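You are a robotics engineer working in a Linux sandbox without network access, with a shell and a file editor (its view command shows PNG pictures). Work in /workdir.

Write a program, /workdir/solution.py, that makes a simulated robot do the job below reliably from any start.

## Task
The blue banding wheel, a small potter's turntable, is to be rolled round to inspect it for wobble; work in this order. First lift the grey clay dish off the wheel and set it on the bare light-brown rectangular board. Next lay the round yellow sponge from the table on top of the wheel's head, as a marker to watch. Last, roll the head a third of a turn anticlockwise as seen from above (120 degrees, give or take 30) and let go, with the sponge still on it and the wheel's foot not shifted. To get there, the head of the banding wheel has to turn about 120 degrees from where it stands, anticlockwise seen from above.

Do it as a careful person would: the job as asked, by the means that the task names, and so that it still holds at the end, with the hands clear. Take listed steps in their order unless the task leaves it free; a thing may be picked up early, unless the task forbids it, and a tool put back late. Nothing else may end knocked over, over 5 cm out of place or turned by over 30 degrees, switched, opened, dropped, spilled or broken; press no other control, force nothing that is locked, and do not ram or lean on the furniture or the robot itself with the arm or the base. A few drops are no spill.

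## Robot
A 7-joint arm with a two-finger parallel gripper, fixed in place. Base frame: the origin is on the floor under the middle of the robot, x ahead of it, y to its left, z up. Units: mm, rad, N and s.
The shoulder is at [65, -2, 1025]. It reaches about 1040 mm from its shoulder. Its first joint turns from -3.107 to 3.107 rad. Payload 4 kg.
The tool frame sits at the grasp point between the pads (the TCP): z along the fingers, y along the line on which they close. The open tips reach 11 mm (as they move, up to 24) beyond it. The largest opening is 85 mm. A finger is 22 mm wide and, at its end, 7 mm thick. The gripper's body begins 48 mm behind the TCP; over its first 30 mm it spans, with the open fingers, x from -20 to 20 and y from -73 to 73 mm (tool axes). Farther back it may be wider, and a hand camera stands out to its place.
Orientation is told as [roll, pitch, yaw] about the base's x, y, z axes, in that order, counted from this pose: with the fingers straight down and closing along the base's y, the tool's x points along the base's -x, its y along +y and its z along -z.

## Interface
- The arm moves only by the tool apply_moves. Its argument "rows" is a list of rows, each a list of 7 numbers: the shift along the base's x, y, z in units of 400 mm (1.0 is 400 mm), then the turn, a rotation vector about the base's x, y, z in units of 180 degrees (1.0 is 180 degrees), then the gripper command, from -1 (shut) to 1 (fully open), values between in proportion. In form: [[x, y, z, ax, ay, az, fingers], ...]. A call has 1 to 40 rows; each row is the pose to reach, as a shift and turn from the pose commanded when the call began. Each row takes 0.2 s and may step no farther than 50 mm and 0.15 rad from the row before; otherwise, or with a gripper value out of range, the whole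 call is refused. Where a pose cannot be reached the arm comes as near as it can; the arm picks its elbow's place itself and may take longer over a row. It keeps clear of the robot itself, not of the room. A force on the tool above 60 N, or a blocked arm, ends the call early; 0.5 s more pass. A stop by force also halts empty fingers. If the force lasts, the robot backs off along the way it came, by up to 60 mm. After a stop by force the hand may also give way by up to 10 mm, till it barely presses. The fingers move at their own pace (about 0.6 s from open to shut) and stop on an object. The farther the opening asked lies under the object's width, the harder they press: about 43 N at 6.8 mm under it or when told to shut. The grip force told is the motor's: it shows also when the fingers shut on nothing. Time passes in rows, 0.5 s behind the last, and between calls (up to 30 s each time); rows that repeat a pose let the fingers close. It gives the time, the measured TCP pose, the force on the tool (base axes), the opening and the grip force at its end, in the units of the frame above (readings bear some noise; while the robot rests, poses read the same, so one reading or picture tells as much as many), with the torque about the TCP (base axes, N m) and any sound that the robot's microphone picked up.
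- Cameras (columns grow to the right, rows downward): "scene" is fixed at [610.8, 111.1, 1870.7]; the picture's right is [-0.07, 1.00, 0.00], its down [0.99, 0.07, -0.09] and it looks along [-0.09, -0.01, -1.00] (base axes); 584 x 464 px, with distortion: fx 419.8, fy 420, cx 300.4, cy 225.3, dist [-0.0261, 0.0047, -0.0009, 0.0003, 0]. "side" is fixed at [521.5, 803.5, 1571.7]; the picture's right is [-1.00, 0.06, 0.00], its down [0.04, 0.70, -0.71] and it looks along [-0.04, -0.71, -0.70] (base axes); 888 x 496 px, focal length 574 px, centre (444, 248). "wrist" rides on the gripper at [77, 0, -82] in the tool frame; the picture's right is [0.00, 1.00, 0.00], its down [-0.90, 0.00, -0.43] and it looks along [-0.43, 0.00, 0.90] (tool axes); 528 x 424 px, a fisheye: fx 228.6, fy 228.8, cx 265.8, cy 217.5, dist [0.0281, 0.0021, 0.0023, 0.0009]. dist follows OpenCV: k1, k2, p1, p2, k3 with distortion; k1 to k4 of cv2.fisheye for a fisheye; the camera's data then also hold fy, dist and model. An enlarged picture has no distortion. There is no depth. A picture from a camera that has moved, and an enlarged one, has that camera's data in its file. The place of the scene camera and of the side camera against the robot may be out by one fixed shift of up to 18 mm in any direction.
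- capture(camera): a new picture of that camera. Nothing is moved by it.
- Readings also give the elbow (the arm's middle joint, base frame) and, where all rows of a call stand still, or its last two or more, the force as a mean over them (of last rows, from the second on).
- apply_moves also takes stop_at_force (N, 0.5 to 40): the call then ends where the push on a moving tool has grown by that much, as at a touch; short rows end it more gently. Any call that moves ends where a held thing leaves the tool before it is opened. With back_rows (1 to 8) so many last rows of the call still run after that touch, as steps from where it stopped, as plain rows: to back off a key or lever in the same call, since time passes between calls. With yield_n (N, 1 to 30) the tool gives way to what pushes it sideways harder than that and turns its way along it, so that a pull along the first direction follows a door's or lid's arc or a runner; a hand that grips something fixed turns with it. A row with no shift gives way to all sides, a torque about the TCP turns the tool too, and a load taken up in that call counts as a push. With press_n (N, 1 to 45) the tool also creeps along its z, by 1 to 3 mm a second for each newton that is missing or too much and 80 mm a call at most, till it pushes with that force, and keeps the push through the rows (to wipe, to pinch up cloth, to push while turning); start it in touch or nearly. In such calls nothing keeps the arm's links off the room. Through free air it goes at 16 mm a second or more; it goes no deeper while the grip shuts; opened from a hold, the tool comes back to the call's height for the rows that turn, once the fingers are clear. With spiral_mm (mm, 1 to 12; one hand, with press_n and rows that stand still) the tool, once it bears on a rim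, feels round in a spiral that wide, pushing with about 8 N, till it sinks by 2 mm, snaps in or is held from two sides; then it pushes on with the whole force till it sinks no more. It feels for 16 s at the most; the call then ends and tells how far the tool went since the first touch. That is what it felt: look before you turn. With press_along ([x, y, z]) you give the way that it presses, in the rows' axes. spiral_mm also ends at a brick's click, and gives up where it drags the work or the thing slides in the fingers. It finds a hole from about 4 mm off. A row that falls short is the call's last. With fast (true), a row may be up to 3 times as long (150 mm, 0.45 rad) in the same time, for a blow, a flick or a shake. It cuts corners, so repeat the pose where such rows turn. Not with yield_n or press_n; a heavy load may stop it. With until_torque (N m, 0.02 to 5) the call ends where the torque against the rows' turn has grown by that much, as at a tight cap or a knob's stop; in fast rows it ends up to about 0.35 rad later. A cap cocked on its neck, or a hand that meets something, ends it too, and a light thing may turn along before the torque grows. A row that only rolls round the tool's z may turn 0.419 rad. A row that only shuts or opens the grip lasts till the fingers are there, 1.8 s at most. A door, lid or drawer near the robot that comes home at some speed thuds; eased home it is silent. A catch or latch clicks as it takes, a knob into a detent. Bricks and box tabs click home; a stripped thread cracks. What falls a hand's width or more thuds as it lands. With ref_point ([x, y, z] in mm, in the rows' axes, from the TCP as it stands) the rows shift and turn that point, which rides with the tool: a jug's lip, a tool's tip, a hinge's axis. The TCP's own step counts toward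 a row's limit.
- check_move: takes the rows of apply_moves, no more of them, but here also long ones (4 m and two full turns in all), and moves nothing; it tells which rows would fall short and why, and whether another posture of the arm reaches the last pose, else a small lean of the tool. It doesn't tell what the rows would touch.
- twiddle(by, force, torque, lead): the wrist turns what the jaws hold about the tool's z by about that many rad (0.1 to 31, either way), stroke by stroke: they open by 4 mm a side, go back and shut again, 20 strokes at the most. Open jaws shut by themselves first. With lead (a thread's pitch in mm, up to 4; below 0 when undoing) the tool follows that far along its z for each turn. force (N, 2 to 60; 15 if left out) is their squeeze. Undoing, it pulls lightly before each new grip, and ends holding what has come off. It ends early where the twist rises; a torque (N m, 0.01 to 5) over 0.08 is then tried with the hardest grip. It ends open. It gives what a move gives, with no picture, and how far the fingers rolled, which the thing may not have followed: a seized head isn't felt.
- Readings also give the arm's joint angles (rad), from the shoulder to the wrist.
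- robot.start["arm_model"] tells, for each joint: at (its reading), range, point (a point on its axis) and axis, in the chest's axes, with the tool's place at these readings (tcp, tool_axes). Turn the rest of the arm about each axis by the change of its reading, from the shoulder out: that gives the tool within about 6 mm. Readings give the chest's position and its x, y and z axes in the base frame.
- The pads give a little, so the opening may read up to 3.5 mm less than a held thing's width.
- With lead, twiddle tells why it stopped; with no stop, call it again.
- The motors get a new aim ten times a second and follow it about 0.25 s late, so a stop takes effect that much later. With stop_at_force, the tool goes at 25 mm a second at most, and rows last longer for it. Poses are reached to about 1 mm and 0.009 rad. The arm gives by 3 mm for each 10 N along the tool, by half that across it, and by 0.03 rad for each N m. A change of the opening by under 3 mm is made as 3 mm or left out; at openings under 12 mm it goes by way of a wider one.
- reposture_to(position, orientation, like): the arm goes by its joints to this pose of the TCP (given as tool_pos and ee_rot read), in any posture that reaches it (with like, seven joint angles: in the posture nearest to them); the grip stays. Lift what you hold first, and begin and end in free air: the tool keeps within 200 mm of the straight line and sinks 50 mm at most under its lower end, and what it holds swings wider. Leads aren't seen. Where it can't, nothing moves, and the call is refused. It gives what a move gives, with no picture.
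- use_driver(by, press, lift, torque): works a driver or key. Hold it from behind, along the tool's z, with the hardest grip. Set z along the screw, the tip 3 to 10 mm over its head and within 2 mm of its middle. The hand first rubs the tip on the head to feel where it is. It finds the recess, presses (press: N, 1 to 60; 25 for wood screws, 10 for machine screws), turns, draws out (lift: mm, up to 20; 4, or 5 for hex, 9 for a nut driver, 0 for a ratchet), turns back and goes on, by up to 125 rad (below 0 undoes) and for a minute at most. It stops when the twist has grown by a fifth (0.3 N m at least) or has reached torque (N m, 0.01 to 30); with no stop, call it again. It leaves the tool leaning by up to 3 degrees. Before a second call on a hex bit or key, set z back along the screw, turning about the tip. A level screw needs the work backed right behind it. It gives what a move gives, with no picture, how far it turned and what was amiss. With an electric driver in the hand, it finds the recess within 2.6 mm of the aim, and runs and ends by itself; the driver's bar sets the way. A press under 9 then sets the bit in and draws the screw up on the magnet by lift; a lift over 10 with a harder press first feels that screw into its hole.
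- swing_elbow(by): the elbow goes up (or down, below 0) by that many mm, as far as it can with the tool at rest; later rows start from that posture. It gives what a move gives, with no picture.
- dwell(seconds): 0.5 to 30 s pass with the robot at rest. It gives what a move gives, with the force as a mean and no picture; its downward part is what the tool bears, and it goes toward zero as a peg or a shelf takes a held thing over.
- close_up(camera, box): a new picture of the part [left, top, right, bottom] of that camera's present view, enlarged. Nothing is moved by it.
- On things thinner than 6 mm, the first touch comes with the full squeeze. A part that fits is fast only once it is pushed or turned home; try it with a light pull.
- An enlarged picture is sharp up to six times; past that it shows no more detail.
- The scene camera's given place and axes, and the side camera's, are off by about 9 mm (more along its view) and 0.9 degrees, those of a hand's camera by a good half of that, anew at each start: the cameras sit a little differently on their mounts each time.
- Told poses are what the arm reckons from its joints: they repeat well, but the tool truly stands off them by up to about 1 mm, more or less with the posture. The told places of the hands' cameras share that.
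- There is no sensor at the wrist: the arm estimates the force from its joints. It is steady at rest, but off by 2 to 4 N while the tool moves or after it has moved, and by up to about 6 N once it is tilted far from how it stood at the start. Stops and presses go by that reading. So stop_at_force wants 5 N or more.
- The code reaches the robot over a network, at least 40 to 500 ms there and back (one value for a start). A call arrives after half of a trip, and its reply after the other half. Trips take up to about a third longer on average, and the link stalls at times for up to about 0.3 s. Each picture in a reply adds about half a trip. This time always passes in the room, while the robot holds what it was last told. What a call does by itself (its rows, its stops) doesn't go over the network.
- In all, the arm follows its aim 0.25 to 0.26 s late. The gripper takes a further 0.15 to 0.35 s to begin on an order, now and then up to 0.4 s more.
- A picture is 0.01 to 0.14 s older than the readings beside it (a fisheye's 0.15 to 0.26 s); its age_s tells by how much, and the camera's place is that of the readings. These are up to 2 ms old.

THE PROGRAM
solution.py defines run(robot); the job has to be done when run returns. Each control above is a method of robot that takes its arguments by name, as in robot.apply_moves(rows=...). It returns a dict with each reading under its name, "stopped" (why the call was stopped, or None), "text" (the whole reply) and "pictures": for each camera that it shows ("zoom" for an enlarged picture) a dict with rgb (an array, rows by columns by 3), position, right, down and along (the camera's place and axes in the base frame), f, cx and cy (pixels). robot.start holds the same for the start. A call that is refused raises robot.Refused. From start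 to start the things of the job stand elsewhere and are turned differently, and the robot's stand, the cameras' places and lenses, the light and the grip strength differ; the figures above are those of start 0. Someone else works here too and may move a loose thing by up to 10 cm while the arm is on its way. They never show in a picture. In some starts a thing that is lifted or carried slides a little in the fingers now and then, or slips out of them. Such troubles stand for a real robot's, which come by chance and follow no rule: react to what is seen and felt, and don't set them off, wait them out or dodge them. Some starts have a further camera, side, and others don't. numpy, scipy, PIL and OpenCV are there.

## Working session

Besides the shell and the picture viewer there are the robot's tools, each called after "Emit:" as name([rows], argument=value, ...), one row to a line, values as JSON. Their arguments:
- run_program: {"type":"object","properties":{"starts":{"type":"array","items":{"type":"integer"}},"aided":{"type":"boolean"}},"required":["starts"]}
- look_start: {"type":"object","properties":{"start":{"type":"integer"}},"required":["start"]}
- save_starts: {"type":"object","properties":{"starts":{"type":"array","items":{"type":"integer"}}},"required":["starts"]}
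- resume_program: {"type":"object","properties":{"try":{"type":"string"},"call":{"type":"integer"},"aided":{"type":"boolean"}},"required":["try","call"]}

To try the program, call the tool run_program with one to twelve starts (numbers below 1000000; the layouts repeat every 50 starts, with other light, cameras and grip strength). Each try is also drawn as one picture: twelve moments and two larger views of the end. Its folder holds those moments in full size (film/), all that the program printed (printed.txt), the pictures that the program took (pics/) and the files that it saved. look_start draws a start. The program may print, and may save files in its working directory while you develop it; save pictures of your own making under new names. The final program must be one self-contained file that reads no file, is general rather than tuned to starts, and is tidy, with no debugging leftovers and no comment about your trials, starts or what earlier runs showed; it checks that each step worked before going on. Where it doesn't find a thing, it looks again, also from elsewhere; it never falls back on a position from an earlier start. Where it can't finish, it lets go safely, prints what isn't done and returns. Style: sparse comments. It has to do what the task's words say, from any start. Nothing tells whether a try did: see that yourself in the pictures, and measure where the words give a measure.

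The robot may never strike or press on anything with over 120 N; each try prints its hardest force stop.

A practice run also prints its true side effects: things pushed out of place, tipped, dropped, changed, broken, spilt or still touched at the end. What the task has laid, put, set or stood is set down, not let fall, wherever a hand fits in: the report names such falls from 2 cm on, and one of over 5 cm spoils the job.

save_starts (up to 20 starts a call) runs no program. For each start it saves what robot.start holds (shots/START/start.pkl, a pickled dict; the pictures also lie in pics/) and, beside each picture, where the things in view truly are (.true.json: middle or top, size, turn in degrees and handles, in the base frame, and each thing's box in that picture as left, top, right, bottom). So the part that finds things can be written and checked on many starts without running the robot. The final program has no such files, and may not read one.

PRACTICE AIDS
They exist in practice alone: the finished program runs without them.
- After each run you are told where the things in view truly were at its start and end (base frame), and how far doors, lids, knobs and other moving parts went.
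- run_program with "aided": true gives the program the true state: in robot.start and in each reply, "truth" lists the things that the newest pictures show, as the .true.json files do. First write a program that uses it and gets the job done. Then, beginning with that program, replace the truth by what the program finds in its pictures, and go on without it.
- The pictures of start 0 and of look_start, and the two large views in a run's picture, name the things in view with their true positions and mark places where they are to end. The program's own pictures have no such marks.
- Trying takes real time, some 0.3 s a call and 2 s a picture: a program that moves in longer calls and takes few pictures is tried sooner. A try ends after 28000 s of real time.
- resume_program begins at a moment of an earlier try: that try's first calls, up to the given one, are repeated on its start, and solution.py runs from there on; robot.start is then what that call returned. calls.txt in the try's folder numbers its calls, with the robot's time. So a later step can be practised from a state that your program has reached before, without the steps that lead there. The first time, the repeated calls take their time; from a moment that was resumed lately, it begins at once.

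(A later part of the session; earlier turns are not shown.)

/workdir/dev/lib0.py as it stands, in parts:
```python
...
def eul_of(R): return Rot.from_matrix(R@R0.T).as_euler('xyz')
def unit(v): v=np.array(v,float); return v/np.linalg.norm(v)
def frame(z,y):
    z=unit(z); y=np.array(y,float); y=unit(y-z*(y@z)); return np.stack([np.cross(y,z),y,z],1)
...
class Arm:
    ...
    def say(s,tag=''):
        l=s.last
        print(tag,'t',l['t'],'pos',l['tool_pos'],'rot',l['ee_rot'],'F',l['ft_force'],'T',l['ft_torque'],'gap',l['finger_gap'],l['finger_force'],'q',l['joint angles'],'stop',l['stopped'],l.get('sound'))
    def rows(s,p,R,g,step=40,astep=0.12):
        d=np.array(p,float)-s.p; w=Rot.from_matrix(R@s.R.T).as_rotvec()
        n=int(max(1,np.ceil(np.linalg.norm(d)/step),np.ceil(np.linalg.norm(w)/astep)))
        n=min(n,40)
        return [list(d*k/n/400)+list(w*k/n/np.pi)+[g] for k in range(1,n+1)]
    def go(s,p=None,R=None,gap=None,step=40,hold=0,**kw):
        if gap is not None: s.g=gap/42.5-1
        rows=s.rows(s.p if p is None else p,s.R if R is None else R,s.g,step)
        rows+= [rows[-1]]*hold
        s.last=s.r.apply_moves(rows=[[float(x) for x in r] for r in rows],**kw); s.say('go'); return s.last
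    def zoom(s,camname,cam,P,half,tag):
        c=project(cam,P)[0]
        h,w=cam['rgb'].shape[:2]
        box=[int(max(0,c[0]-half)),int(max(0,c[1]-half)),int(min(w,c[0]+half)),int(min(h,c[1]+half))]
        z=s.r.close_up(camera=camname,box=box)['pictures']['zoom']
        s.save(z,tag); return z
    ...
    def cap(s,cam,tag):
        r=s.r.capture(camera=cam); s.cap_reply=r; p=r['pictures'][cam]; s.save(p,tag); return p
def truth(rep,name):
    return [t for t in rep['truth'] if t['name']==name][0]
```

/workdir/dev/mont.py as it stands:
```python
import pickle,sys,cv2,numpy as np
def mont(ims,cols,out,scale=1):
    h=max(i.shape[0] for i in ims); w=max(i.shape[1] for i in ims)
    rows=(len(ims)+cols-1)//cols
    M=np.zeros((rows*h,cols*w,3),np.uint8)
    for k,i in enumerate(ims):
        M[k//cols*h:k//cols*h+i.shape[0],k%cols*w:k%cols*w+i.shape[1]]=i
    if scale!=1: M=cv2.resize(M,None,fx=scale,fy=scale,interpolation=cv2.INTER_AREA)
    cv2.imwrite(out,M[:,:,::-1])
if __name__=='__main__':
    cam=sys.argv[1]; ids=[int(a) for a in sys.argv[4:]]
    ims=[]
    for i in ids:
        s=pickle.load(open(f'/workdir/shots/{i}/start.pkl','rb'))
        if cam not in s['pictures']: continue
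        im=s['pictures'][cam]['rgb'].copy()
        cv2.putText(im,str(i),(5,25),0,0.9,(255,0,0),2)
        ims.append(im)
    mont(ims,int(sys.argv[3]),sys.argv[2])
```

View /workdir/dev/m1.png

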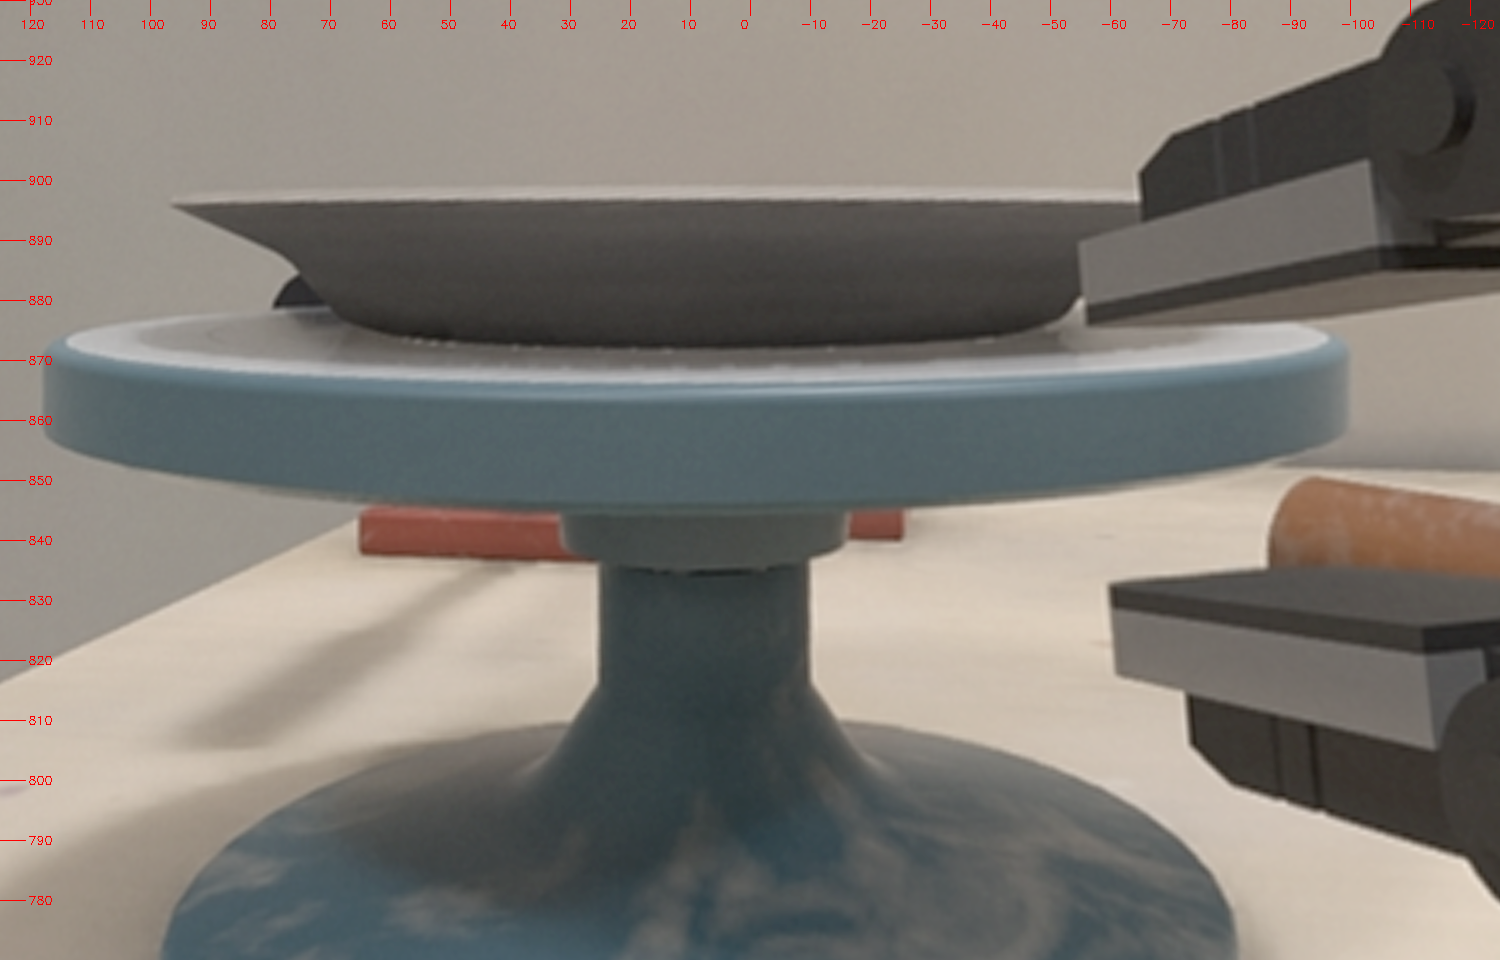

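```bash
cd /workdir; python3 - <<'E'
import pickle,json
for i in range(20):
    s=pickle.load(open(f'/workdir/shots/{i}/start.pkl','rb'))
    print(i,s['chest position'],s['arm_model']['point'][1],s['joint angles'],s['pictures']['wrist']['f'],s['pictures']['wrist']['rgb'].shape,s['pictures']['scene']['f'],s['pictures']['side']['position'])
E
cat dev/lib0.py > solution.py; cat >> solution.py <<'E'
def run(robot):
    a=Arm(robot); Z=np.array([0,0,1.])
    c=np.array(truth(robot.start,'clay dish')['centre']); c[2]=880
    b=np.array(truth(robot.start,'spare board')['centre']); b[2]=787
    P=robot.start['pictures']
    u=unit([1,0.5,0]); th=np.radians(30)
    z=u*np.cos(th)-Z*np.sin(th); n=u*np.sin(th)+Z*np.cos(th)
    R=frame(z,n)
    tip=c-u*70+Z*15.5+n*3.5
    tcp=tip-z*24
    a.go(tcp-z*60+Z*80,R,gap=18)
    a.go(tcp-z*40,R)
    w=a.cap('wrist','w0'); a.zoom('wrist',w,tcp,80,'w0z')
    a.go(tcp,R,stop_at_force=8)
    w=a.cap('wrist','w1'); a.zoom('wrist',w,tcp,80,'w1z'); print(a.cap_reply['truth'])
    a.zoom('side',P['side'],tcp,70,'s1z')
    a.go(tcp,R,gap=0,hold=3)
    w=a.cap('wrist','w2'); a.zoom('wrist',w,tcp,80,'w2z'); print(a.cap_reply['truth'])
    a.go(tcp+Z*40,R,step=8)
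    w=a.cap('wrist','w3'); a.zoom('wrist',w,a.p,120,'w3z'); print(a.cap_reply['truth'])
    a.last=robot.dwell(seconds=3); a.say(); w=a.cap('wrist','w4');print(a.cap_reply['truth'])
    u2=unit([0.3,-1,0])
    T=Rot.from_rotvec(Z*(np.arctan2(u2[1],u2[0])-np.arctan2(u[1],u[0]))).as_matrix()
    R2=T@R; tcp2=b+T@(tcp-c)
    print(robot.check_move(rows=[[float(x) for x in r] for r in a.rows(tcp2+Z*140,R2,-1)])['text'])
E
```

```text
0 [0.0, -0.1, 1024.8] [64.8, -2.4, 0.0] [1.108, 0.079, 0.033, 1.325, -0.005, 1.737, 2.061] 228.6 (424, 528, 3) 419.8 [ 521.5  803.5 1571.7]
1 [-0.1, -0.1, 1024.8] [64.7, -2.5, 0.0] [1.079, 0.075, 0.007, 1.37, 0.0, 1.695, 2.07] 228.6 (424, 528, 3) 374.2 [ 756.8  839.  1456.6]
2 [-0.2, 0.0, 1024.9] [64.9, -2.3, 0.0] [1.138, 0.215, 0.002, 1.452, 0.0, 1.475, 2.004] 228.6 (424, 528, 3) 470.8 [ 195.2  625.4 1586.4]
3 [0.0, 0.0, 1024.9] [56.0, -3.6, 0.0] [-0.843, 0.583, -1.541, 1.489, 0.585, 1.621, 2.482] 228.6 (424, 528, 3) 391.7 [ 609.1  698.8 1628.4]
4 [0.0, 0.1, 1024.7] [63.1, -4.4, 0.0] [0.621, 0.173, -0.033, 1.264, 0.007, 1.707, 2.489] 228.6 (424, 528, 3) 481.3 [-124.2  514.  1567.2]
5 [0.1, 0.2, 1024.8] [59.3, -5.3, 0.0] [-0.127, 0.012, 0.148, 1.415, 0.0, 1.714, -2.862] 228.6 (424, 528, 3) 437.3 [ 585.3  696.6 1604.5]
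6 [-0.1, -0.0, 1024.8] [65.2, -1.3, 0.0] [1.33, 0.106, -0.005, 1.55, 0.0, 1.485, 1.806] 228.6 (424, 528, 3) 357.3 [1044.1 -183.4 1539.7]
7 [0.1, 0.0, 1024.8] [60.7, -5.3, 0.0] [0.129, 0.22, 0.557, 1.395, -0.113, 1.56, -2.726] 228.6 (424, 528, 3) 507.7 [ 923.1  650.6 1582.7]
8 [0.1, -0.0, 1024.9] [61.7, -5.1, 0.0] [0.319, 0.021, -0.019, 1.393, 0.0, 1.728, 2.805] 228.6 (424, 528, 3) 463.0 [ 557.2  782.7 1421.4]
9 [-0.0, -0.0, 1024.8] [64.5, -3.0, 0.0] [0.984, 0.047, 0.166, 1.386, -0.007, 1.709, 2.321] 228.6 (424, 528, 3) 452.9 [ 559.7 -575.6 1504.6]
10 [-0.2, 0.1, 1024.7] [64.1, -3.5, 0.0] [0.86, 0.578, 1.693, 1.4, -0.588, 1.778, -2.424] 228.6 (424, 528, 3) 495.6 [ 679.3  882.8 1414.8]
11 [-0.1, -0.0, 1024.8] [61.5, -5.2, 0.0] [0.284, 0.464, -0.41, 1.117, 0.18, 1.593, 2.489] 228.6 (424, 528, 3) 419.3 [ 283.1 -426.5 1481.2]
12 [0.0, 0.1, 1024.8] [60.2, -5.4, 0.0] [0.035, 0.241, 0.646, 1.484, -0.147, 1.464, -2.531] 228.6 (424, 528, 3) 468.0 [ 992.9  591.1 1602.9]
13 [0.1, 0.1, 1024.8] [64.9, 2.3, 0.0] [2.004, -0.372, 1.292, 1.501, 0.361, 1.733, 2.468] 228.6 (424, 528, 3) 371.6 [ 687.6 -428.2 1614. ]
14 [0.1, -0.2, 1024.9] [59.9, -5.4, 0.0] [-0.016, 0.223, 0.524, 1.388, -0.11, 1.56, -2.613] 228.6 (424, 528, 3) 421.7 [ 928.2  631.2 1519.1]
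15 [0.0, 0.1, 1024.9] [62.0, -5.0, 0.0] [0.384, 0.033, -0.197, 1.442, 0.007, 1.667, 2.56] 228.6 (424, 528, 3) 555.7 [ 573.9 -539.  1521. ]
16 [-0.1, -0.1, 1024.7] [65.1, 1.8, 0.0] [1.916, -0.531, 1.196, 1.585, 0.497, 1.745, 2.463] 228.6 (424, 528, 3) 539.2 [ 393.3  659.  1689. ]
17 [-0.1, -0.2, 1024.9] [65.0, 2.0, 0.0] [1.958, -0.445, 1.244, 1.518, 0.426, 1.754, 2.478] 228.6 (424, 528, 3) 461.8 [ 861.3 -268.1 1593.6]
18 [-0.1, 0.0, 1025.0] [60.6, -5.3, 0.0] [0.112, 0.251, -0.4, 1.152, 0.099, 1.756, 2.658] 228.6 (424, 528, 3) 416.4 [ 785.4  683.2 1585.9]
19 [0.1, 0.0, 1024.8] [65.0, -2.1, 0.0] [1.176, 0.304, 0.049, 1.337, -0.014, 1.501, 2.014] 228.6 (424, 528, 3) 442.5 [ 533.5 -498.3 1645.5]
```

Emit:
run_program(starts=[0], aided=true)

```text
start 0: the program ran to its end; ended at 16 s after 17 calls; force stops 0; side effects: dish is still touched; picture: runs/003_start0/film.png
truly, at the start (base frame, mm): clay dish middle [700.0, 396.0, 892.0], turned -90.0 degrees; spare board middle [508.0, 63.0, 783.0], turned -177.0 degrees; round sponge middle [881.0, -120.0, 798.0]; banding wheel top [700.0, 396.0, 880.0], turned -90.0 degrees; head of the banding wheel middle [700.0, 396.0, 871.0], turned to -0.0 degrees (shut 0.0, open 360.0)
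truly, at the end (base frame, mm): clay dish middle [701.0, 396.0, 926.0], turned -90.0 degrees; spare board middle [508.0, 63.0, 783.0], turned -177.0 degrees; round sponge middle [881.0, -120.0, 798.0]; banding wheel top [700.0, 396.0, 880.0], turned -91.0 degrees; head of the banding wheel middle [700.0, 396.0, 871.0], turned to -1.2 degrees (shut 0.0, open 360.0); banding wheel middle [700.0, 396.0, 811.0], turned -90.0 degrees; rolling pin middle [824.0, 152.0, 801.0], turned 44.0 degrees; lever of the tile press middle [1007.0, 495.0, 834.0], turned to -0.0 degrees (shut 0.0, open 88.0)
truly, parts that move: head of the banding wheel turns from 0 (shut) to 360 (open) degrees: -0 at the start, -1.2 to -0 on the way, -1.2 at the end; lever of the tile press turns from 0 (shut) to 88 (open) degrees: -0 at the start, -0 to -0 on the way, -0 at the end
'round sponge', 'centre': [881.0, -120.0, 798.0], 'corners': [[913.0, -139.0, 798.0], [897.0, -86.0, 799.0], [846.0, -103.0, 798.0], [865.0, -154.0, 798.0]], 'top_z': 817.0}, {'name': 'banding wheel', 'top': [700.0, 396.0, 880.0], 'size': [140.0, 140.0], 'yaw': -91.0}, {'name': 'head of the banding wheel', 'centre': [700.0, 396.0, 871.0], 'handles': [[598.0, 398.0, 874.0]], 'moves': 'turns', 'axis': [0.0, 0.0, 1.0], 'pivot': [700.0, 396.0, 860.0], 'now': -1.2, 'shut_open': [0.0, 360.0]}, {'name': 'banding wheel', 'centre': [700.0, 396.0, 811.0], 'size': [173.0, 173.0, 62.0], 'yaw': -90.0, 'tilt': 0, 'foot_top_z': [780.0, 842.0]}, {'name': 'rolling pin', 'centre': [824.0, 152.0, 801.0], 'size': [300.0, 42.0, 42.0], 'yaw': 44.0, 'tilt': 0, 'foot_top_z': [780.0, 822.0]}, {'name': 'lever of the tile press', 'centre': [1007.0, 495.0, 834.0], 'handles': [[815.0, 495.0, 875.0]], 'moves': 'turns', 'axis': [0.0, 1.0, 0.0], 'pivot':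 [1125.0, 495.0, 824.0], 'now': -0.0, 'shut_open': [0.0, 88.0]}]
 t 16.0 pos [620.0, 356.4, 948.8] rot [1.032, 0.0, -1.108] F [-1.3, 1.4, -0.5] T [-0.37, 0.14, -0.19] gap 4.8 40.4 q [0.871, 0.602, 0.337, 2.004, -0.028, -0.456, 1.37] stop None None
[{'name': 'clay dish', 'centre': [701.0, 396.0, 926.0], 'size': [170.0, 170.0, 24.0], 'yaw': -90.0, 'tilt': 6, 'foot_top_z': [903.0, 948.0]}, {'name': 'spare board', 'centre': [508.0, 63.0, 783.0], 'size': [280.0, 240.0, 7.0], 'yaw': -177.0, 'tilt': 0, 'foot_top_z': [780.0, 787.0]}, {'name': 'round sponge', 'centre': [881.0, -120.0, 798.0], 'corners': [[913.0, -139.0, 798.0], [897.0, -86.0, 799.0], [846.0, -103.0, 798.0], [865.0, -154.0, 798.0]], 'top_z': 817.0}, {'name': 'banding wheel', 'top': [700.0, 396.0, 880.0], 'size': [140.0, 140.0], 'yaw': -91.0}, {'name': 'head of the banding wheel', 'centre': [700.0, 396.0, 871.0], 'handles': [[598.0, 398.0, 874.0]], 'moves': 'turns', 'axis': [0.0, 0.0, 1.0], 'pivot': [700.0, 396.0, 860.0], 'now': -1.2, 'shut_open': [0.0, 360.0]}, {'name': 'banding wheel', 'centre': [700.0, 396.0, 811.0], 'size': [173.0, 173.0, 62.0], 'yaw': -90.0, 'tilt': 0, 'foot_top_z': [780.0, 842.0]}, {'name': 'rolling pin', 'centre': [824.0, 152.0, 801.0], 'size': [300.0, 42.0, 42.0], 'yaw': 44.0, 'tilt': 0, 'foot_top_z': [780.0, 822.0]}, {'name': 'lever of the tile press', 'centre': [1007.0, 495.0, 834.0], 'handles': [[815.0, 495.0, 875.0]], 'moves': 'turns', 'axis': [0.0, 1.0, 0.0], 'pivot': [1125.0, 495.0, 824.0], 'now': -0.0, 'shut_open': [0.0, 88.0]}]
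every row is in reach
```

```bash
cd /workdir/runs/003_start0; grep -v '^\[{' printed.txt; grep '^\[{' printed.txt | cut -c1-150; cat > /workdir/dev/mm.py <<'E'
import sys; sys.path.insert(0,'/workdir/dev')
from mont import mont; import cv2
# usage: mm.py cols scale files...
mont([cv2.imread(f)[:,:,::-1] for f in sys.argv[3:]],int(sys.argv[1]),'/workdir/dev/m1.png',float(sys.argv[2]))
E
python3 /workdir/dev/mm.py 3 1 my_w0z.png my_w1z.png my_w2z.png my_w3z.png my_w1.png my_w4.png
```

```text
go t 3.4 pos [574.3, 333.0, 1020.9] rot [1.049, 0.0, -1.107] F [-1.3, 2.0, 3.2] T [-0.31, 0.13, -0.05] gap 18.3 0.1 q [0.977, 0.372, 0.414, 2.108, -0.101, -0.347, 1.475] stop None None
go t 4.7 pos [589.6, 340.3, 929.9] rot [1.049, 0.0, -1.108] F [-1.0, 1.2, 3.3] T [-0.35, 0.15, 0.12] gap 18.3 0.0 q [0.892, 0.613, 0.335, 2.138, -0.058, -0.614, 1.377] stop None None
go t 7.4 pos [620.0, 356.8, 910.5] rot [1.049, 0.0, -1.108] F [-1.8, 1.8, 2.7] T [-0.45, 0.07, -0.09] gap 18.3 0.0 q [0.86, 0.7, 0.321, 2.032, -0.042, -0.595, 1.354] stop None None
go t 9.7 pos [620.2, 356.0, 912.2] rot [1.054, 0.002, -1.107] F [-1.1, 1.5, 3.3] T [-0.17, -0.28, -0.01] gap 4.8 41.2 q [0.857, 0.698, 0.319, 2.035, -0.038, -0.602, 1.353] stop None None
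go t 11.8 pos [619.9, 356.4, 948.8] rot [1.032, 0.0, -1.108] F [-1.2, 1.2, -0.4] T [-0.35, 0.14, -0.16] gap 4.8 40.5 q [0.873, 0.602, 0.337, 2.004, -0.03, -0.454, 1.37] stop None None
 t 16.0 pos [620.0, 356.4, 948.8] rot [1.032, 0.0, -1.108] F [-1.3, 1.4, -0.5] T [-0.37, 0.14, -0.19] gap 4.8 40.4 q [0.871, 0.602, 0.337, 2.004, -0.028, -0.456, 1.37] stop None None
every row is in reach
[{'name': 'clay dish', 'centre': [700.0, 396.0, 892.0], 'size': [170.0, 170.0, 24.0], 'yaw': -90.0, 'tilt': 0, 'foot_top_z': [880.0, 904.0]}, {'name':
[{'name': 'clay dish', 'centre': [702.0, 397.0, 894.0], 'size': [170.0, 170.0, 24.0], 'yaw': -90.0, 'tilt': 2, 'foot_top_z': [878.0, 910.0]}, {'name':
[{'name': 'clay dish', 'centre': [701.0, 396.0, 926.0], 'size': [170.0, 170.0, 24.0], 'yaw': -90.0, 'tilt': 6, 'foot_top_z': [904.0, 948.0]}, {'name':
[{'name': 'clay dish', 'centre': [701.0, 396.0, 926.0], 'size': [170.0, 170.0, 24.0], 'yaw': -90.0, 'tilt': 6, 'foot_top_z': [903.0, 948.0]}, {'name':
```

View /workdir/dev/m1.png

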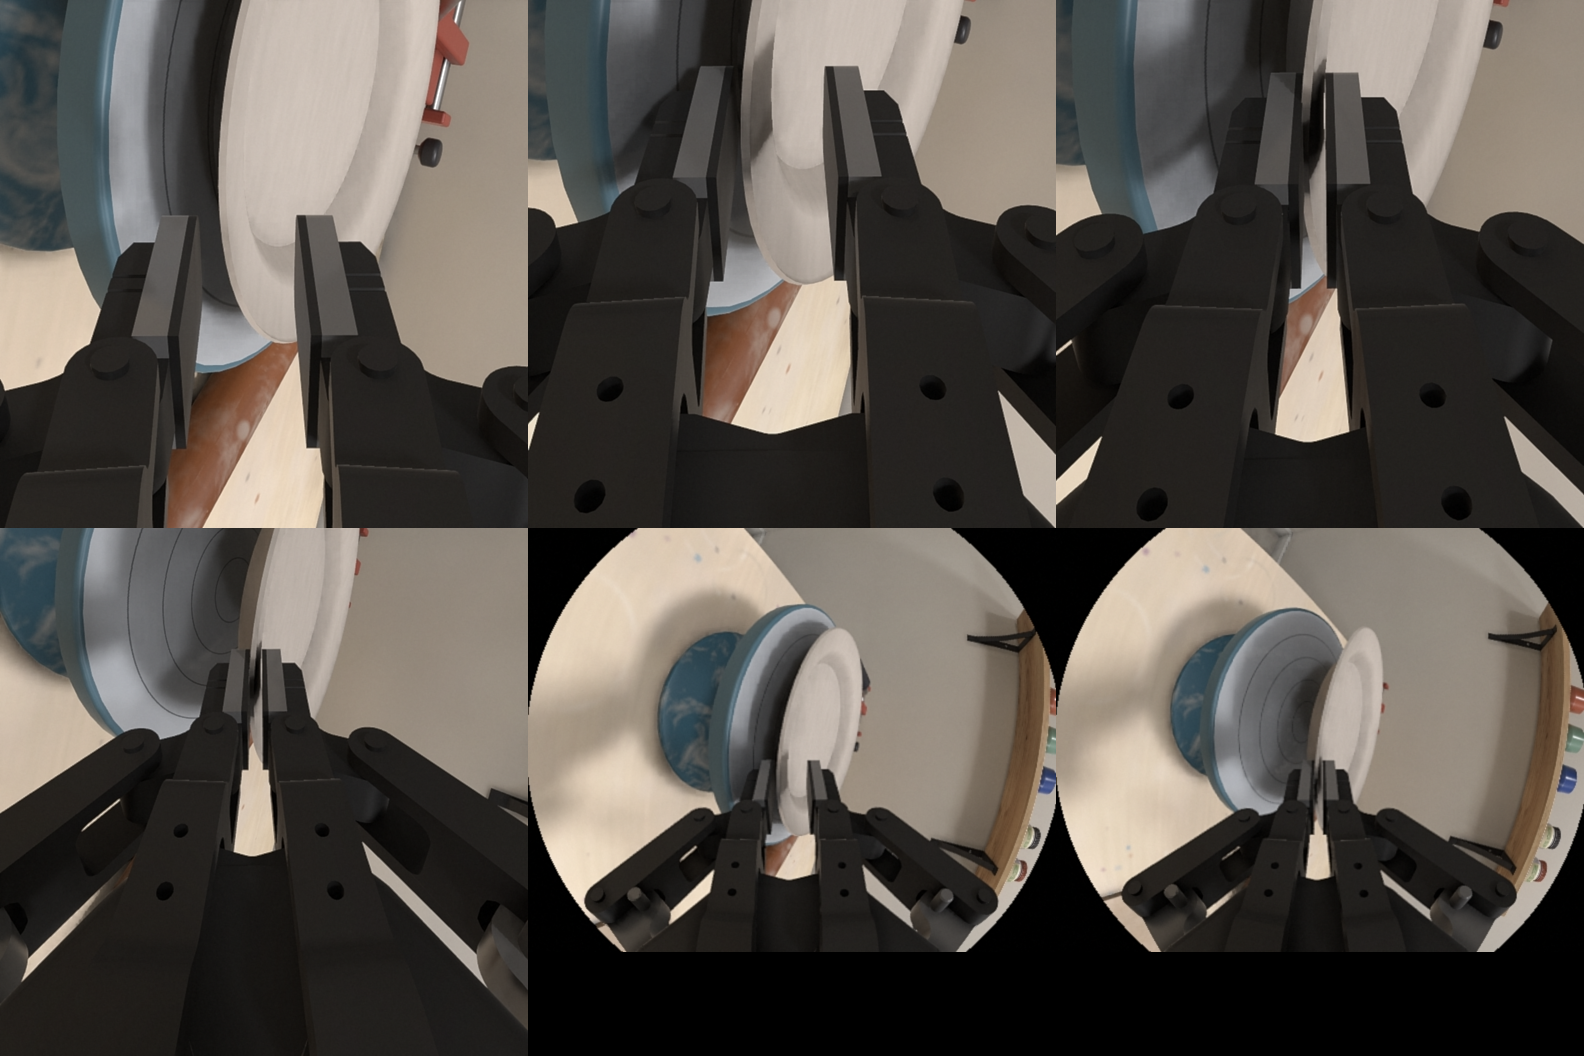

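View /workdir/runs/003_start0/my_s1z.png

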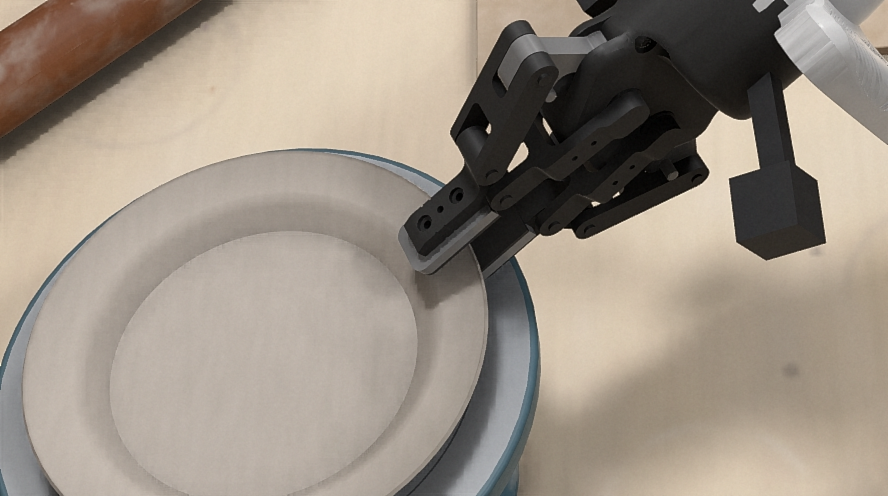

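```bash
cd /workdir; cat > dev/kin.py <<'E'
class Kinematics:
    def __init__(self, start):
        model = start["arm_model"]
        chest, axes = np.array(start["chest position"]), np.array(start["chest axes"])
        self.at = np.array(model["at"])
        self.low, self.high = np.array(model["range"]).T
        self.points = np.array(model["point"]) @ axes + chest
        self.axes = np.array(model["axis"]) @ axes
        self.tcp = np.array(model["tcp"]) @ axes + chest
        self.tool = Rot.from_matrix((np.array(model["tool_axes"]) @ axes).T).as_matrix()
        self.shoulder = self.points[1]

    def forward(self, q):
        turns = Rot.from_rotvec(self.axes * (q - self.at)[:, None]).as_matrix()
        R, t, points, axes = np.eye(3), np.zeros(3), [], []
        for point, axis, turn in zip(self.points, self.axes, turns):
            points.append(R @ point + t)
            axes.append(R @ axis)
            t = t + R @ (point - turn @ point)
            R = R @ turn
        return R @ self.tcp + t, R @ self.tool, np.array(points), np.array(axes)

    def solve(self, p, R, seed=None):
        """Joint angles with the elbow up, or None."""
        if seed is None:
            wrist = p - 310 * R[:, 2] - self.shoulder
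            found = [self.solve(p, R, np.array([np.arctan2(wrist[1], wrist[0]), 0.6, 0, 1.6, 0, bend, 0]))
                     for bend in (-0.6, 0.6)]
            return max((q for q in found if q is not None), key=self.ease, default=None)
        q = np.array(seed, float)
        for step in range(60):
            tcp, tool, points, axes = self.forward(q)
            error = np.r_[(p - tcp) / 300, Rot.from_matrix(R @ tool.T).as_rotvec()]
            if step > 5 and np.abs(error).max() < 2e-3:
                return q
            J = np.vstack([np.cross(axes, tcp - points).T / 300, axes.T])
            inverse = J.T @ np.linalg.inv(J @ J.T + 1e-3 * np.eye(6))
            relax = -q * np.array([0, 0, 0.3, 0, 0.1, 0, 0]) * (step < 20)
            change = inverse @ (error - J @ relax) + relax
            q = np.clip(q + change * min(1, 0.4 / (np.abs(change).max() + 1e-9)), self.low, self.high)
        return None

    def ease(self, q):
        """How far the posture keeps from joint limits and a stretched elbow, in rad."""
        return min(np.min(q - self.low), np.min(self.high - q), q[3] - 0.25, 0.5) - 0.05 * (abs(q[2]) + abs(q[4]))
E
cat > dev/t_kin.py <<'E'
import sys; sys.path.insert(0,'/workdir/dev')
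from lib0 import *
exec(open('/workdir/dev/kin.py').read())
import json,time
Z=np.array([0,0,1.])
def hand(az,pitch,roll):
    u=np.array([np.cos(az),np.sin(az),0]); z=u*np.cos(pitch)-Z*np.sin(pitch); x=u*np.sin(pitch)+Z*np.cos(pitch)
    return np.stack([x,np.cross(z,x),z],1)@Rot.from_rotvec([0,0,roll]).as_matrix()
np.set_printoptions(precision=2,suppress=True,linewidth=200)
for i in [0,4,9,19,2,8]:
    s=pickle.load(open(f'/workdir/shots/{i}/start.pkl','rb')); k=Kinematics(s)
    T={t['name']:t for t in json.load(open(f'/workdir/shots/{i}/pics/000_scene.true.json'))['things']}
    W=np.array(T['banding wheel']['top']); B=np.array(T['spare board']['centre'])+[0,0,4]
    print(i,W,B,k.forward(np.array(s['joint angles']))[0]-s['tool_pos'])
    t0=time.time()
    for name,C in (('wheel',W),('board',B)):
      for roll in (1,-1):
        out=[]
        for az in range(-90,151,15):
            R=hand(np.radians(az),np.radians(32),roll*np.pi/2); u=unit([R[0,2],R[1,2],0])
            e=[]
            for d,h in ((91,28),(140,60)):
                q=k.solve(C-u*d+Z*h,R); e.append(-9 if q is None else k.ease(q))
            out.append(f'{az}:{min(e):.2f}' if min(e)>-9 else f'{az}:--')
        print('  ',name,roll,' '.join(out))
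    print(time.time()-t0)
E
python3 dev/t_kin.py
```

```text
0 [700. 396. 880.] [508.  63. 787.] [ 0.42 -0.43  0.2 ]
   wheel 1 -90:-- -75:-- -60:-- -45:-- -30:0.39 -15:0.40 0:0.42 15:0.43 30:0.35 45:0.42 60:0.44 75:0.44 90:0.44 105:-- 120:-- 135:-- 150:--
   wheel -1 -90:-- -75:-- -60:-- -45:-- -30:0.44 -15:0.43 0:0.44 15:0.41 30:0.34 45:0.39 60:0.42 75:0.41 90:0.39 105:-- 120:-- 135:-- 150:--
   board 1 -90:0.22 -75:0.43 -60:0.44 -45:0.35 -30:0.04 -15:-- 0:-- 15:-- 30:-- 45:0.02 60:0.34 75:0.45 90:0.45 105:0.36 120:0.00 135:-- 150:--
   board -1 -90:0.35 -75:0.45 -60:0.44 -45:0.32 -30:0.00 -15:-- 0:-- 15:-- 30:-- 45:0.01 60:0.33 75:0.44 90:0.43 105:0.23 120:-- 135:-- 150:--
1.3796467781066895
4 [528. 415. 880.] [341.  69. 787.] [-0.62  0.17 -0.5 ]
   wheel 1 -90:-- -75:-- -60:-- -45:-0.00 -30:0.42 -15:0.40 0:0.40 15:0.21 30:0.01 45:-- 60:0.09 75:0.37 90:0.43 105:0.44 120:0.41 135:-- 150:--
   wheel -1 -90:-- -75:-- -60:-- -45:0.01 -30:0.45 -15:0.43 0:0.43 15:0.16 30:-0.02 45:-- 60:0.08 75:0.33 90:0.40 105:0.39 120:0.32 135:-- 150:--
   board 1 -90:0.33 -75:0.45 -60:0.43 -45:0.21 -30:-0.03 -15:-- 0:-- 15:-- 30:-- 45:-- 60:0.01 75:0.25 90:0.46 105:0.46 120:0.46 135:0.28 150:0.12
   board -1 -90:0.47 -75:0.46 -60:0.42 -45:0.19 -30:-0.06 -15:-- 0:-- 15:-- 30:-- 45:-- 60:-0.00 75:0.23 90:0.45 105:0.44 120:0.30 135:0.17 150:0.04
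1.1024541854858398
9 [525. 365. 880.] [343. -84. 787.] [ 0.37 -0.36  0.14]
   wheel 1 -90:-- -75:-- -60:-- -45:0.25 -30:0.45 -15:0.40 0:0.35 15:0.06 30:-- 45:-- 60:0.04 75:0.35 90:0.43 105:0.44 120:0.38 135:-- 150:--
   wheel -1 -90:-- -75:-- -60:-- -45:0.34 -30:0.44 -15:0.43 0:0.33 15:0.01 30:-- 45:-- 60:0.05 75:0.32 90:0.40 105:0.45 120:0.28 135:-- 150:--
   board 1 -90:0.44 -75:0.21 -60:-0.04 -45:-- -30:-- -15:-- 0:-- 15:-- 30:0.02 45:0.27 60:0.46 75:0.46 90:0.45 105:0.27 120:0.10 135:-- 150:--
   board -1 -90:0.43 -75:0.19 -60:-0.06 -45:-- -30:-- -15:-- 0:-- 15:-- 30:0.01 45:0.25 60:0.45 75:0.43 90:0.29 105:0.15 120:0.03 135:-- 150:--
1.134098768234253
19 [881. 315. 880.] [620. 196. 787.] [ 0.23  0.34 -0.25]
   wheel 1 -90:-- -75:-- -60:-- -45:-- -30:0.13 -15:0.40 0:0.42 15:0.46 30:0.46 45:0.45 60:0.44 75:-0.10 90:-- 105:-- 120:-- 135:-- 150:--
   wheel -1 -90:-- -75:-- -60:-- -45:-- -30:0.20 -15:0.44 0:0.45 15:0.46 30:0.45 45:0.42 60:0.40 75:-0.12 90:-- 105:-- 120:-- 135:-- 150:--
   board 1 -90:-- -75:-- -60:0.44 -45:0.40 -30:0.40 -15:0.25 0:-0.02 15:-- 30:-- 45:0.09 60:0.41 75:0.44 90:0.45 105:0.36 120:-- 135:-- 150:--
   board -1 -90:-- -75:-- -60:0.45 -45:0.44 -30:0.42 -15:0.20 0:-0.04 15:-- 30:-- 45:0.09 60:0.39 75:0.40 90:0.45 105:0.28 120:-- 135:-- 150:--
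1.2823870182037354
2 [810. 415. 880.] [531. 303. 787.] [0.29 0.15 0.41]
   wheel 1 -90:-- -75:-- -60:-- -45:-- -30:-- -15:0.40 0:0.42 15:0.45 30:0.47 45:0.46 60:0.45 75:0.44 90:-- 105:-- 120:-- 135:-- 150:--
   wheel -1 -90:-- -75:-- -60:-- -45:-- -30:-- -15:0.44 0:0.44 15:0.46 30:0.46 45:0.44 60:0.42 75:0.40 90:-- 105:-- 120:-- 135:-- 150:--
   board 1 -90:-- -75:-- -60:0.15 -45:0.45 -30:0.44 -15:0.40 0:0.14 15:-- 30:-- 45:-- 60:0.04 75:0.37 90:0.44 105:0.45 120:0.39 135:-- 150:--
   board -1 -90:-- -75:-- -60:0.21 -45:0.45 -30:0.44 -15:0.41 0:0.09 15:-- 30:-- 45:-- 60:0.04 75:0.34 90:0.40 105:0.45 120:0.29 135:-- 150:--
1.41265869140625
8 [829. 265. 880.] [443. -39. 787.] [-0.14  0.39 -0.24]
   wheel 1 -90:-- -75:-- -60:-- -45:-- -30:0.40 -15:0.42 0:0.44 15:0.46 30:0.47 45:0.45 60:0.44 75:0.44 90:-- 105:-- 120:-- 135:-- 150:--
   wheel -1 -90:-- -75:-- -60:-- -45:-- -30:0.44 -15:0.44 0:0.45 15:0.47 30:0.45 45:0.42 60:0.41 75:0.39 90:-- 105:-- 120:-- 135:-- 150:--
   board 1 -90:0.43 -75:0.45 -60:0.25 -45:-0.04 -30:-- -15:-- 0:-- 15:-- 30:-- 45:0.19 60:0.45 75:0.45 90:0.46 105:0.23 120:-- 135:-- 150:--
   board -1 -90:0.46 -75:0.45 -60:0.22 -45:-0.10 -30:-- -15:-- 0:-- 15:-- 30:-- 45:0.18 60:0.44 75:0.45 90:0.29 105:0.12 120:-- 135:-- 150:--
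1.3918282985687256
```

```bash
cd /workdir; cat dev/lib0.py dev/kin.py > solution.py; cat >> solution.py <<'E'
Z=np.array([0,0,1.]); D=np.radians
def hand(az,pitch,roll=0):
    u=np.array([np.cos(az),np.sin(az),0]); z=u*np.cos(pitch)-Z*np.sin(pitch); x=u*np.sin(pitch)+Z*np.cos(pitch)
    return np.stack([x,np.cross(z,x),z],1)@Rot.from_rotvec([0,0,roll]).as_matrix()
def run(robot):
    a=Arm(robot); k=Kinematics(robot.start); known={}
    def note(rep):
        for t in rep.get('truth',[]): known[t['name']]=t
    def tr(tag=''):
        print('   TRUTH',tag,known['clay dish']['centre'],known['clay dish']['tilt'],known['spare board']['centre'],known['round sponge']['centre'],known['head of the banding wheel']['centre'],known['head of the banding wheel']['now'])
    def cap(cam,tag):
        p=a.cap(cam,tag); note(a.cap_reply); tr(tag); pickle.dump(dict(known),open(f'my_{tag}_truth.pkl','wb')); return p
    def travel(p,R):
        q=k.solve(p,R); print('travel',p.round(),None if q is None else q.round(2))
        try:
            a.last=robot.reposture_to(position=[float(x) for x in p],orientation=[float(x) for x in eul_of(R)],like=[float(x) for x in q]); a.say('rep')
        except robot.Refused as e:
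            print('refused',e); a.go(p,R)
    def ease(poses):
        qs=[k.solve(p,R) for p,R in poses]
        return min(-9 if q is None else k.ease(q) for q in qs)
    note(robot.start); P=robot.start['pictures']
    W=np.array(known['banding wheel']['top']); B=np.array(known['spare board']['centre']); B[2]=787
    th=D(32); s=1
    def grasp(C,az):
        R=hand(az,th,s*np.pi/2); u=unit([R[0,2],R[1,2],0]); n=u*np.sin(th)+Z*np.cos(th)
        return C-u*70+Z*15.5+n*3.5-24*R[:,2],R
    def best(C,pref):
        sc=[]
        for az in range(0,121,10):
            p,R=grasp(C,D(az)); sc.append((min(.35,ease([(p,R),(p-R[:,2]*60+Z*60,R)]))-abs(az-pref)*.002,az))
        return D(max(sc)[1])
    az2=best(B,85); az1=best(W,np.degrees(az2)-10); print('az',np.degrees([az1,az2]))
    e=np.arctan2(W[1],W[0]-60)
    for i,(az,pi,ro) in enumerate([(e-D(15),55,0),(e+D(10),55,-90*s),(az1,45,90*s)]):
        R=hand(az,D(pi),D(ro)); travel(W-170*R[:,2],R)
        w=cap('wrist',f'v{i}'); a.zoom('wrist',w,W,115,f'v{i}z')
        if i==0: cap('scene','sc0')
    C=np.array(known['clay dish']['centre']); C[2]=880
    p,R=grasp(C,az1); z=R[:,2]
    a.go(p-z*70+Z*15,R,gap=18)
    w=cap('wrist','v3'); a.zoom('wrist',w,W,150,'v3z')
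    C=np.array(known['clay dish']['centre']); C[2]=880
    p,R=grasp(C,az1)
    a.go(p-z*30,R); a.go(p,R,stop_at_force=8); a.go(gap=0,hold=3); cap('wrist','g1')
    a.go(p+Z*35,R,step=8); cap('wrist','g2'); cap('scene','sc1')
    B=np.array(known['spare board']['centre']); B[2]=787
    p2,R2=grasp(B,az2)
    a.go(np.r_[p2[:2],p[2]+35],R2,step=20); cap('wrist','g3'); cap('scene','sc2')
    B=np.array(known['spare board']['centre']); B[2]=787
    p2,R2=grasp(B,az2)
    a.go(p2+Z*25,R2,step=15); cap('wrist','g4')
    a.go(p2-Z*4,R2,step=3,stop_at_force=6); w=cap('wrist','g5'); a.zoom('side',P['side'],a.p,90,'g5s')
    a.go(gap=16,hold=3); cap('wrist','g6')
    a.go(a.p-R2[:,2]*45,R2,step=8); cap('wrist','g7')
    a.go(a.p+Z*110,R2,gap=85); cap('wrist','g8')
    S=np.array(known['round sponge']['centre']); e2=np.arctan2(S[1],S[0]-60)
    R=hand(e2,D(50)); z=R[:,2]
    travel(S-z*150+Z*30,R); w=cap('wrist','s0'); a.zoom('wrist',w,S,80,'s0z'); cap('scene','sc3')
    S=np.array(known['round sponge']['centre'])
    a.go(S-z*70,R); w=cap('wrist','s1'); a.zoom('wrist',w,S,100,'s1z')
    S=np.array(known['round sponge']['centre'])
    a.go(S-z*7,R,stop_at_force=8); cap('wrist','s2')
    for g in (70,62,55):
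        a.go(gap=g,hold=2)
    cap('wrist','s3')
    a.go(a.p+Z*140,R,step=20); cap('wrist','s4')
    W=np.array(known['banding wheel']['top'])
    R=hand(e,D(50)); z=R[:,2]
    f0=e+np.pi-D(60); rad=lambda f: np.array([np.cos(f),np.sin(f),0])
    G=W-22*rad(f0)+Z*18-z*7
    a.go(G+Z*40,R,step=25); cap('wrist','p0')
    a.go(G,R,step=4,stop_at_force=6); cap('wrist','p1')
    a.go(gap=85,hold=3); cap('wrist','p2')
    a.go(a.p-z*70,R,step=15); cap('wrist','p3')
    a.go(W-z*170,R,gap=85); w=cap('wrist','p4'); a.zoom('wrist',w,W,115,'p4z')
    tipoff=24*z-11*R[:,0]
    r=78
    a.go(W+r*rad(f0)-tipoff+Z*15,R,gap=0); cap('wrist','t0')
    a.go(a.p-Z*22,R,step=2,stop_at_force=5); cap('wrist','t1')
    rows=[list(map(float,r*(rad(f0+D(120)*(1-np.cos(np.pi*i/36))/2)-rad(f0))/400))+[0,0,0,-1] for i in range(1,37)]
    a.last=robot.apply_moves(rows=rows+rows[-1:]*2,press_n=6,press_along=[0,0,-1]); a.say('turn'); print(a.last['text']); cap('wrist','t2')
    a.go(a.p+Z*20,R,step=4); cap('wrist','t3')
    a.go(W-z*170,R,gap=85); w=cap('wrist','t4'); a.zoom('wrist',w,W,115,'t4z'); cap('scene','sc4')
E
```

```text
(no output)
```

Emit:
run_program(starts=[0], aided=true)

```text
start 0: the program ran to its end; ended at 100 s after 72 calls; force stops 0; side effects: none; picture: runs/004_start0/film.png
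truly, at the start (base frame, mm): clay dish middle [700.0, 396.0, 892.0], turned -90.0 degrees; spare board middle [508.0, 63.0, 783.0], turned -177.0 degrees; round sponge middle [881.0, -120.0, 798.0]; banding wheel top [700.0, 396.0, 880.0], turned -90.0 degrees; head of the banding wheel middle [700.0, 396.0, 871.0], turned to -0.0 degrees (shut 0.0, open 360.0)
truly, at the end (base frame, mm): clay dish middle [506.0, 62.0, 799.0], turned -79.0 degrees; spare board middle [508.0, 63.0, 783.0], turned -177.0 degrees; round sponge middle [699.0, 419.0, 898.0]; banding wheel top [700.0, 396.0, 880.0], turned 28.0 degrees; head of the banding wheel middle [700.0, 396.0, 871.0], turned to 118.4 degrees (shut 0.0, open 360.0); banding wheel middle [700.0, 396.0, 811.0], turned -90.0 degrees; rolling pin middle [824.0, 152.0, 801.0], turned 44.0 degrees
truly, parts that move: head of the banding wheel turns from 0 (shut) to 360 (open) degrees: -0 at the start, -0 to 120.2 on the way, 118.4 at the end; lever of the tile press turns from 0 (shut) to 88 (open) degrees: -0 at the start, -0 to -0 on the way, -0 at the end; lifting knob of the tile press slides from 0 (shut) to 10 (open) mm: -0 at the start, -0 to -0 on the way, -0 at the end
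.0, 898.0] [700.0, 396.0, 871.0] 0.8
go t 81.6 pos [607.3, 338.3, 1010.3] rot [-0.004, 0.698, -2.587] F [-0.7, 0.0, 1.3] T [-0.03, 0.06, 0.0] gap 85.2 0.1 q [0.501, 0.429, -0.068, 1.679, 0.068, 0.337, -0.052] stop None None
   TRUTH p4 [506.0, 62.0, 799.0] 0 [508.0, 63.0, 783.0] [721.0, 386.0, 898.0] [700.0, 396.0, 871.0] 0.8
go t 84.0 pos [625.5, 429.5, 919.9] rot [-0.002, 0.7, -2.594] F [-0.6, 0.8, 1.6] T [-0.17, -0.01, 0.1] gap 0.0 34.8 q [0.756, 0.681, 0.113, 1.56, 0.098, 0.211, -0.232] stop None None
   TRUTH t0 [506.0, 62.0, 799.0] 0 [508.0, 63.0, 783.0] [721.0, 386.0, 898.0] [700.0, 396.0, 871.0] 0.8
go t 87.3 pos [626.0, 429.7, 905.1] rot [-0.004, 0.707, -2.587] F [-0.2, 0.9, 2.8] T [-0.16, 0.13, 0.11] gap 0.0 32.9 q [0.749, 0.703, 0.108, 1.58, 0.099, 0.159, -0.229] stop stopped in row 11: the force on the tool changed by as much as was asked; the commanded pose now lies on the row's line, as far along as the tool got None
   TRUTH t1 [506.0, 62.0, 799.0] 0 [508.0, 63.0, 783.0] [721.0, 386.0, 898.0] [700.0, 396.0, 871.0] 0.5
turn t 95.8 pos [697.0, 314.8, 905.2] rot [0.004, 0.702, -2.583] F [-2.0, 1.7, 6.4] T [-0.52, -0.16, -0.16] gap 0.0 33.3 q [0.3, 0.719, -0.197, 1.566, 0.182, 0.173, -0.01] stop None None
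t: 95.8
tool_pos: [697.0, 314.8, 905.2]
ee_rot: [0.004, 0.702, -2.583]
ft_force: [-2.0, 1.7, 6.4]
mean force: [-1.78, 1.55, 6.47]
ft_torque: [-0.52, -0.16, -0.16]
finger_gap: 0.0
finger_force: 33.3
joint angles: [0.3, 0.719, -0.197, 1.566, 0.182, 0.173, -0.01]
elbow: [325.1, 76.0, 1342.1]
joints allow a turn about the tool's z of: [4.189, -4.014]
chest position: [-0.1, -0.2, 1024.8]
chest axes: [[1.0, 0.0, 0.0001], [0.0, 1.0, 0.0001], [-0.0001, -0.0001, 1.0]]
   TRUTH t2 [506.0, 62.0, 799.0] 0 [508.0, 63.0, 783.0] [698.0, 419.0, 898.0] [700.0, 396.0, 871.0] 120.2
go t 97.7 pos [696.5, 314.1, 921.6] rot [0.002, 0.696, -2.583] F [-1.1, 1.3, 0.9] T [-0.35, -0.02, -0.27] gap 0.0 34.6 q [0.29, 0.695, -0.211, 1.546, 0.176, 0.223, -0.005] stop None None
   TRUTH t3 [506.0, 62.0, 799.0] 0 [508.0, 63.0, 783.0] [699.0, 419.0, 898.0] [700.0, 396.0, 871.0] 118.4
go t 99.6 pos [607.2, 338.7, 1010.5] rot [-0.007, 0.697, -2.599] F [-0.4, 1.1, 1.7] T [-0.35, 0.02, 0.01] gap 85.2 0.0 q [0.463, 0.433, -0.126, 1.674, 0.164, 0.344, -0.147] stop None None
   TRUTH t4 [506.0, 62.0, 799.0] 0 [508.0, 63.0, 783.0] [699.0, 419.0, 898.0] [700.0, 396.0, 871.0] 118.4
   TRUTH sc4 [506.0, 62.0, 799.0] 0 [508.0, 63.0, 783.0] [699.0, 419.0, 898.0] [700.0, 396.0, 871.0] 118.4
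```

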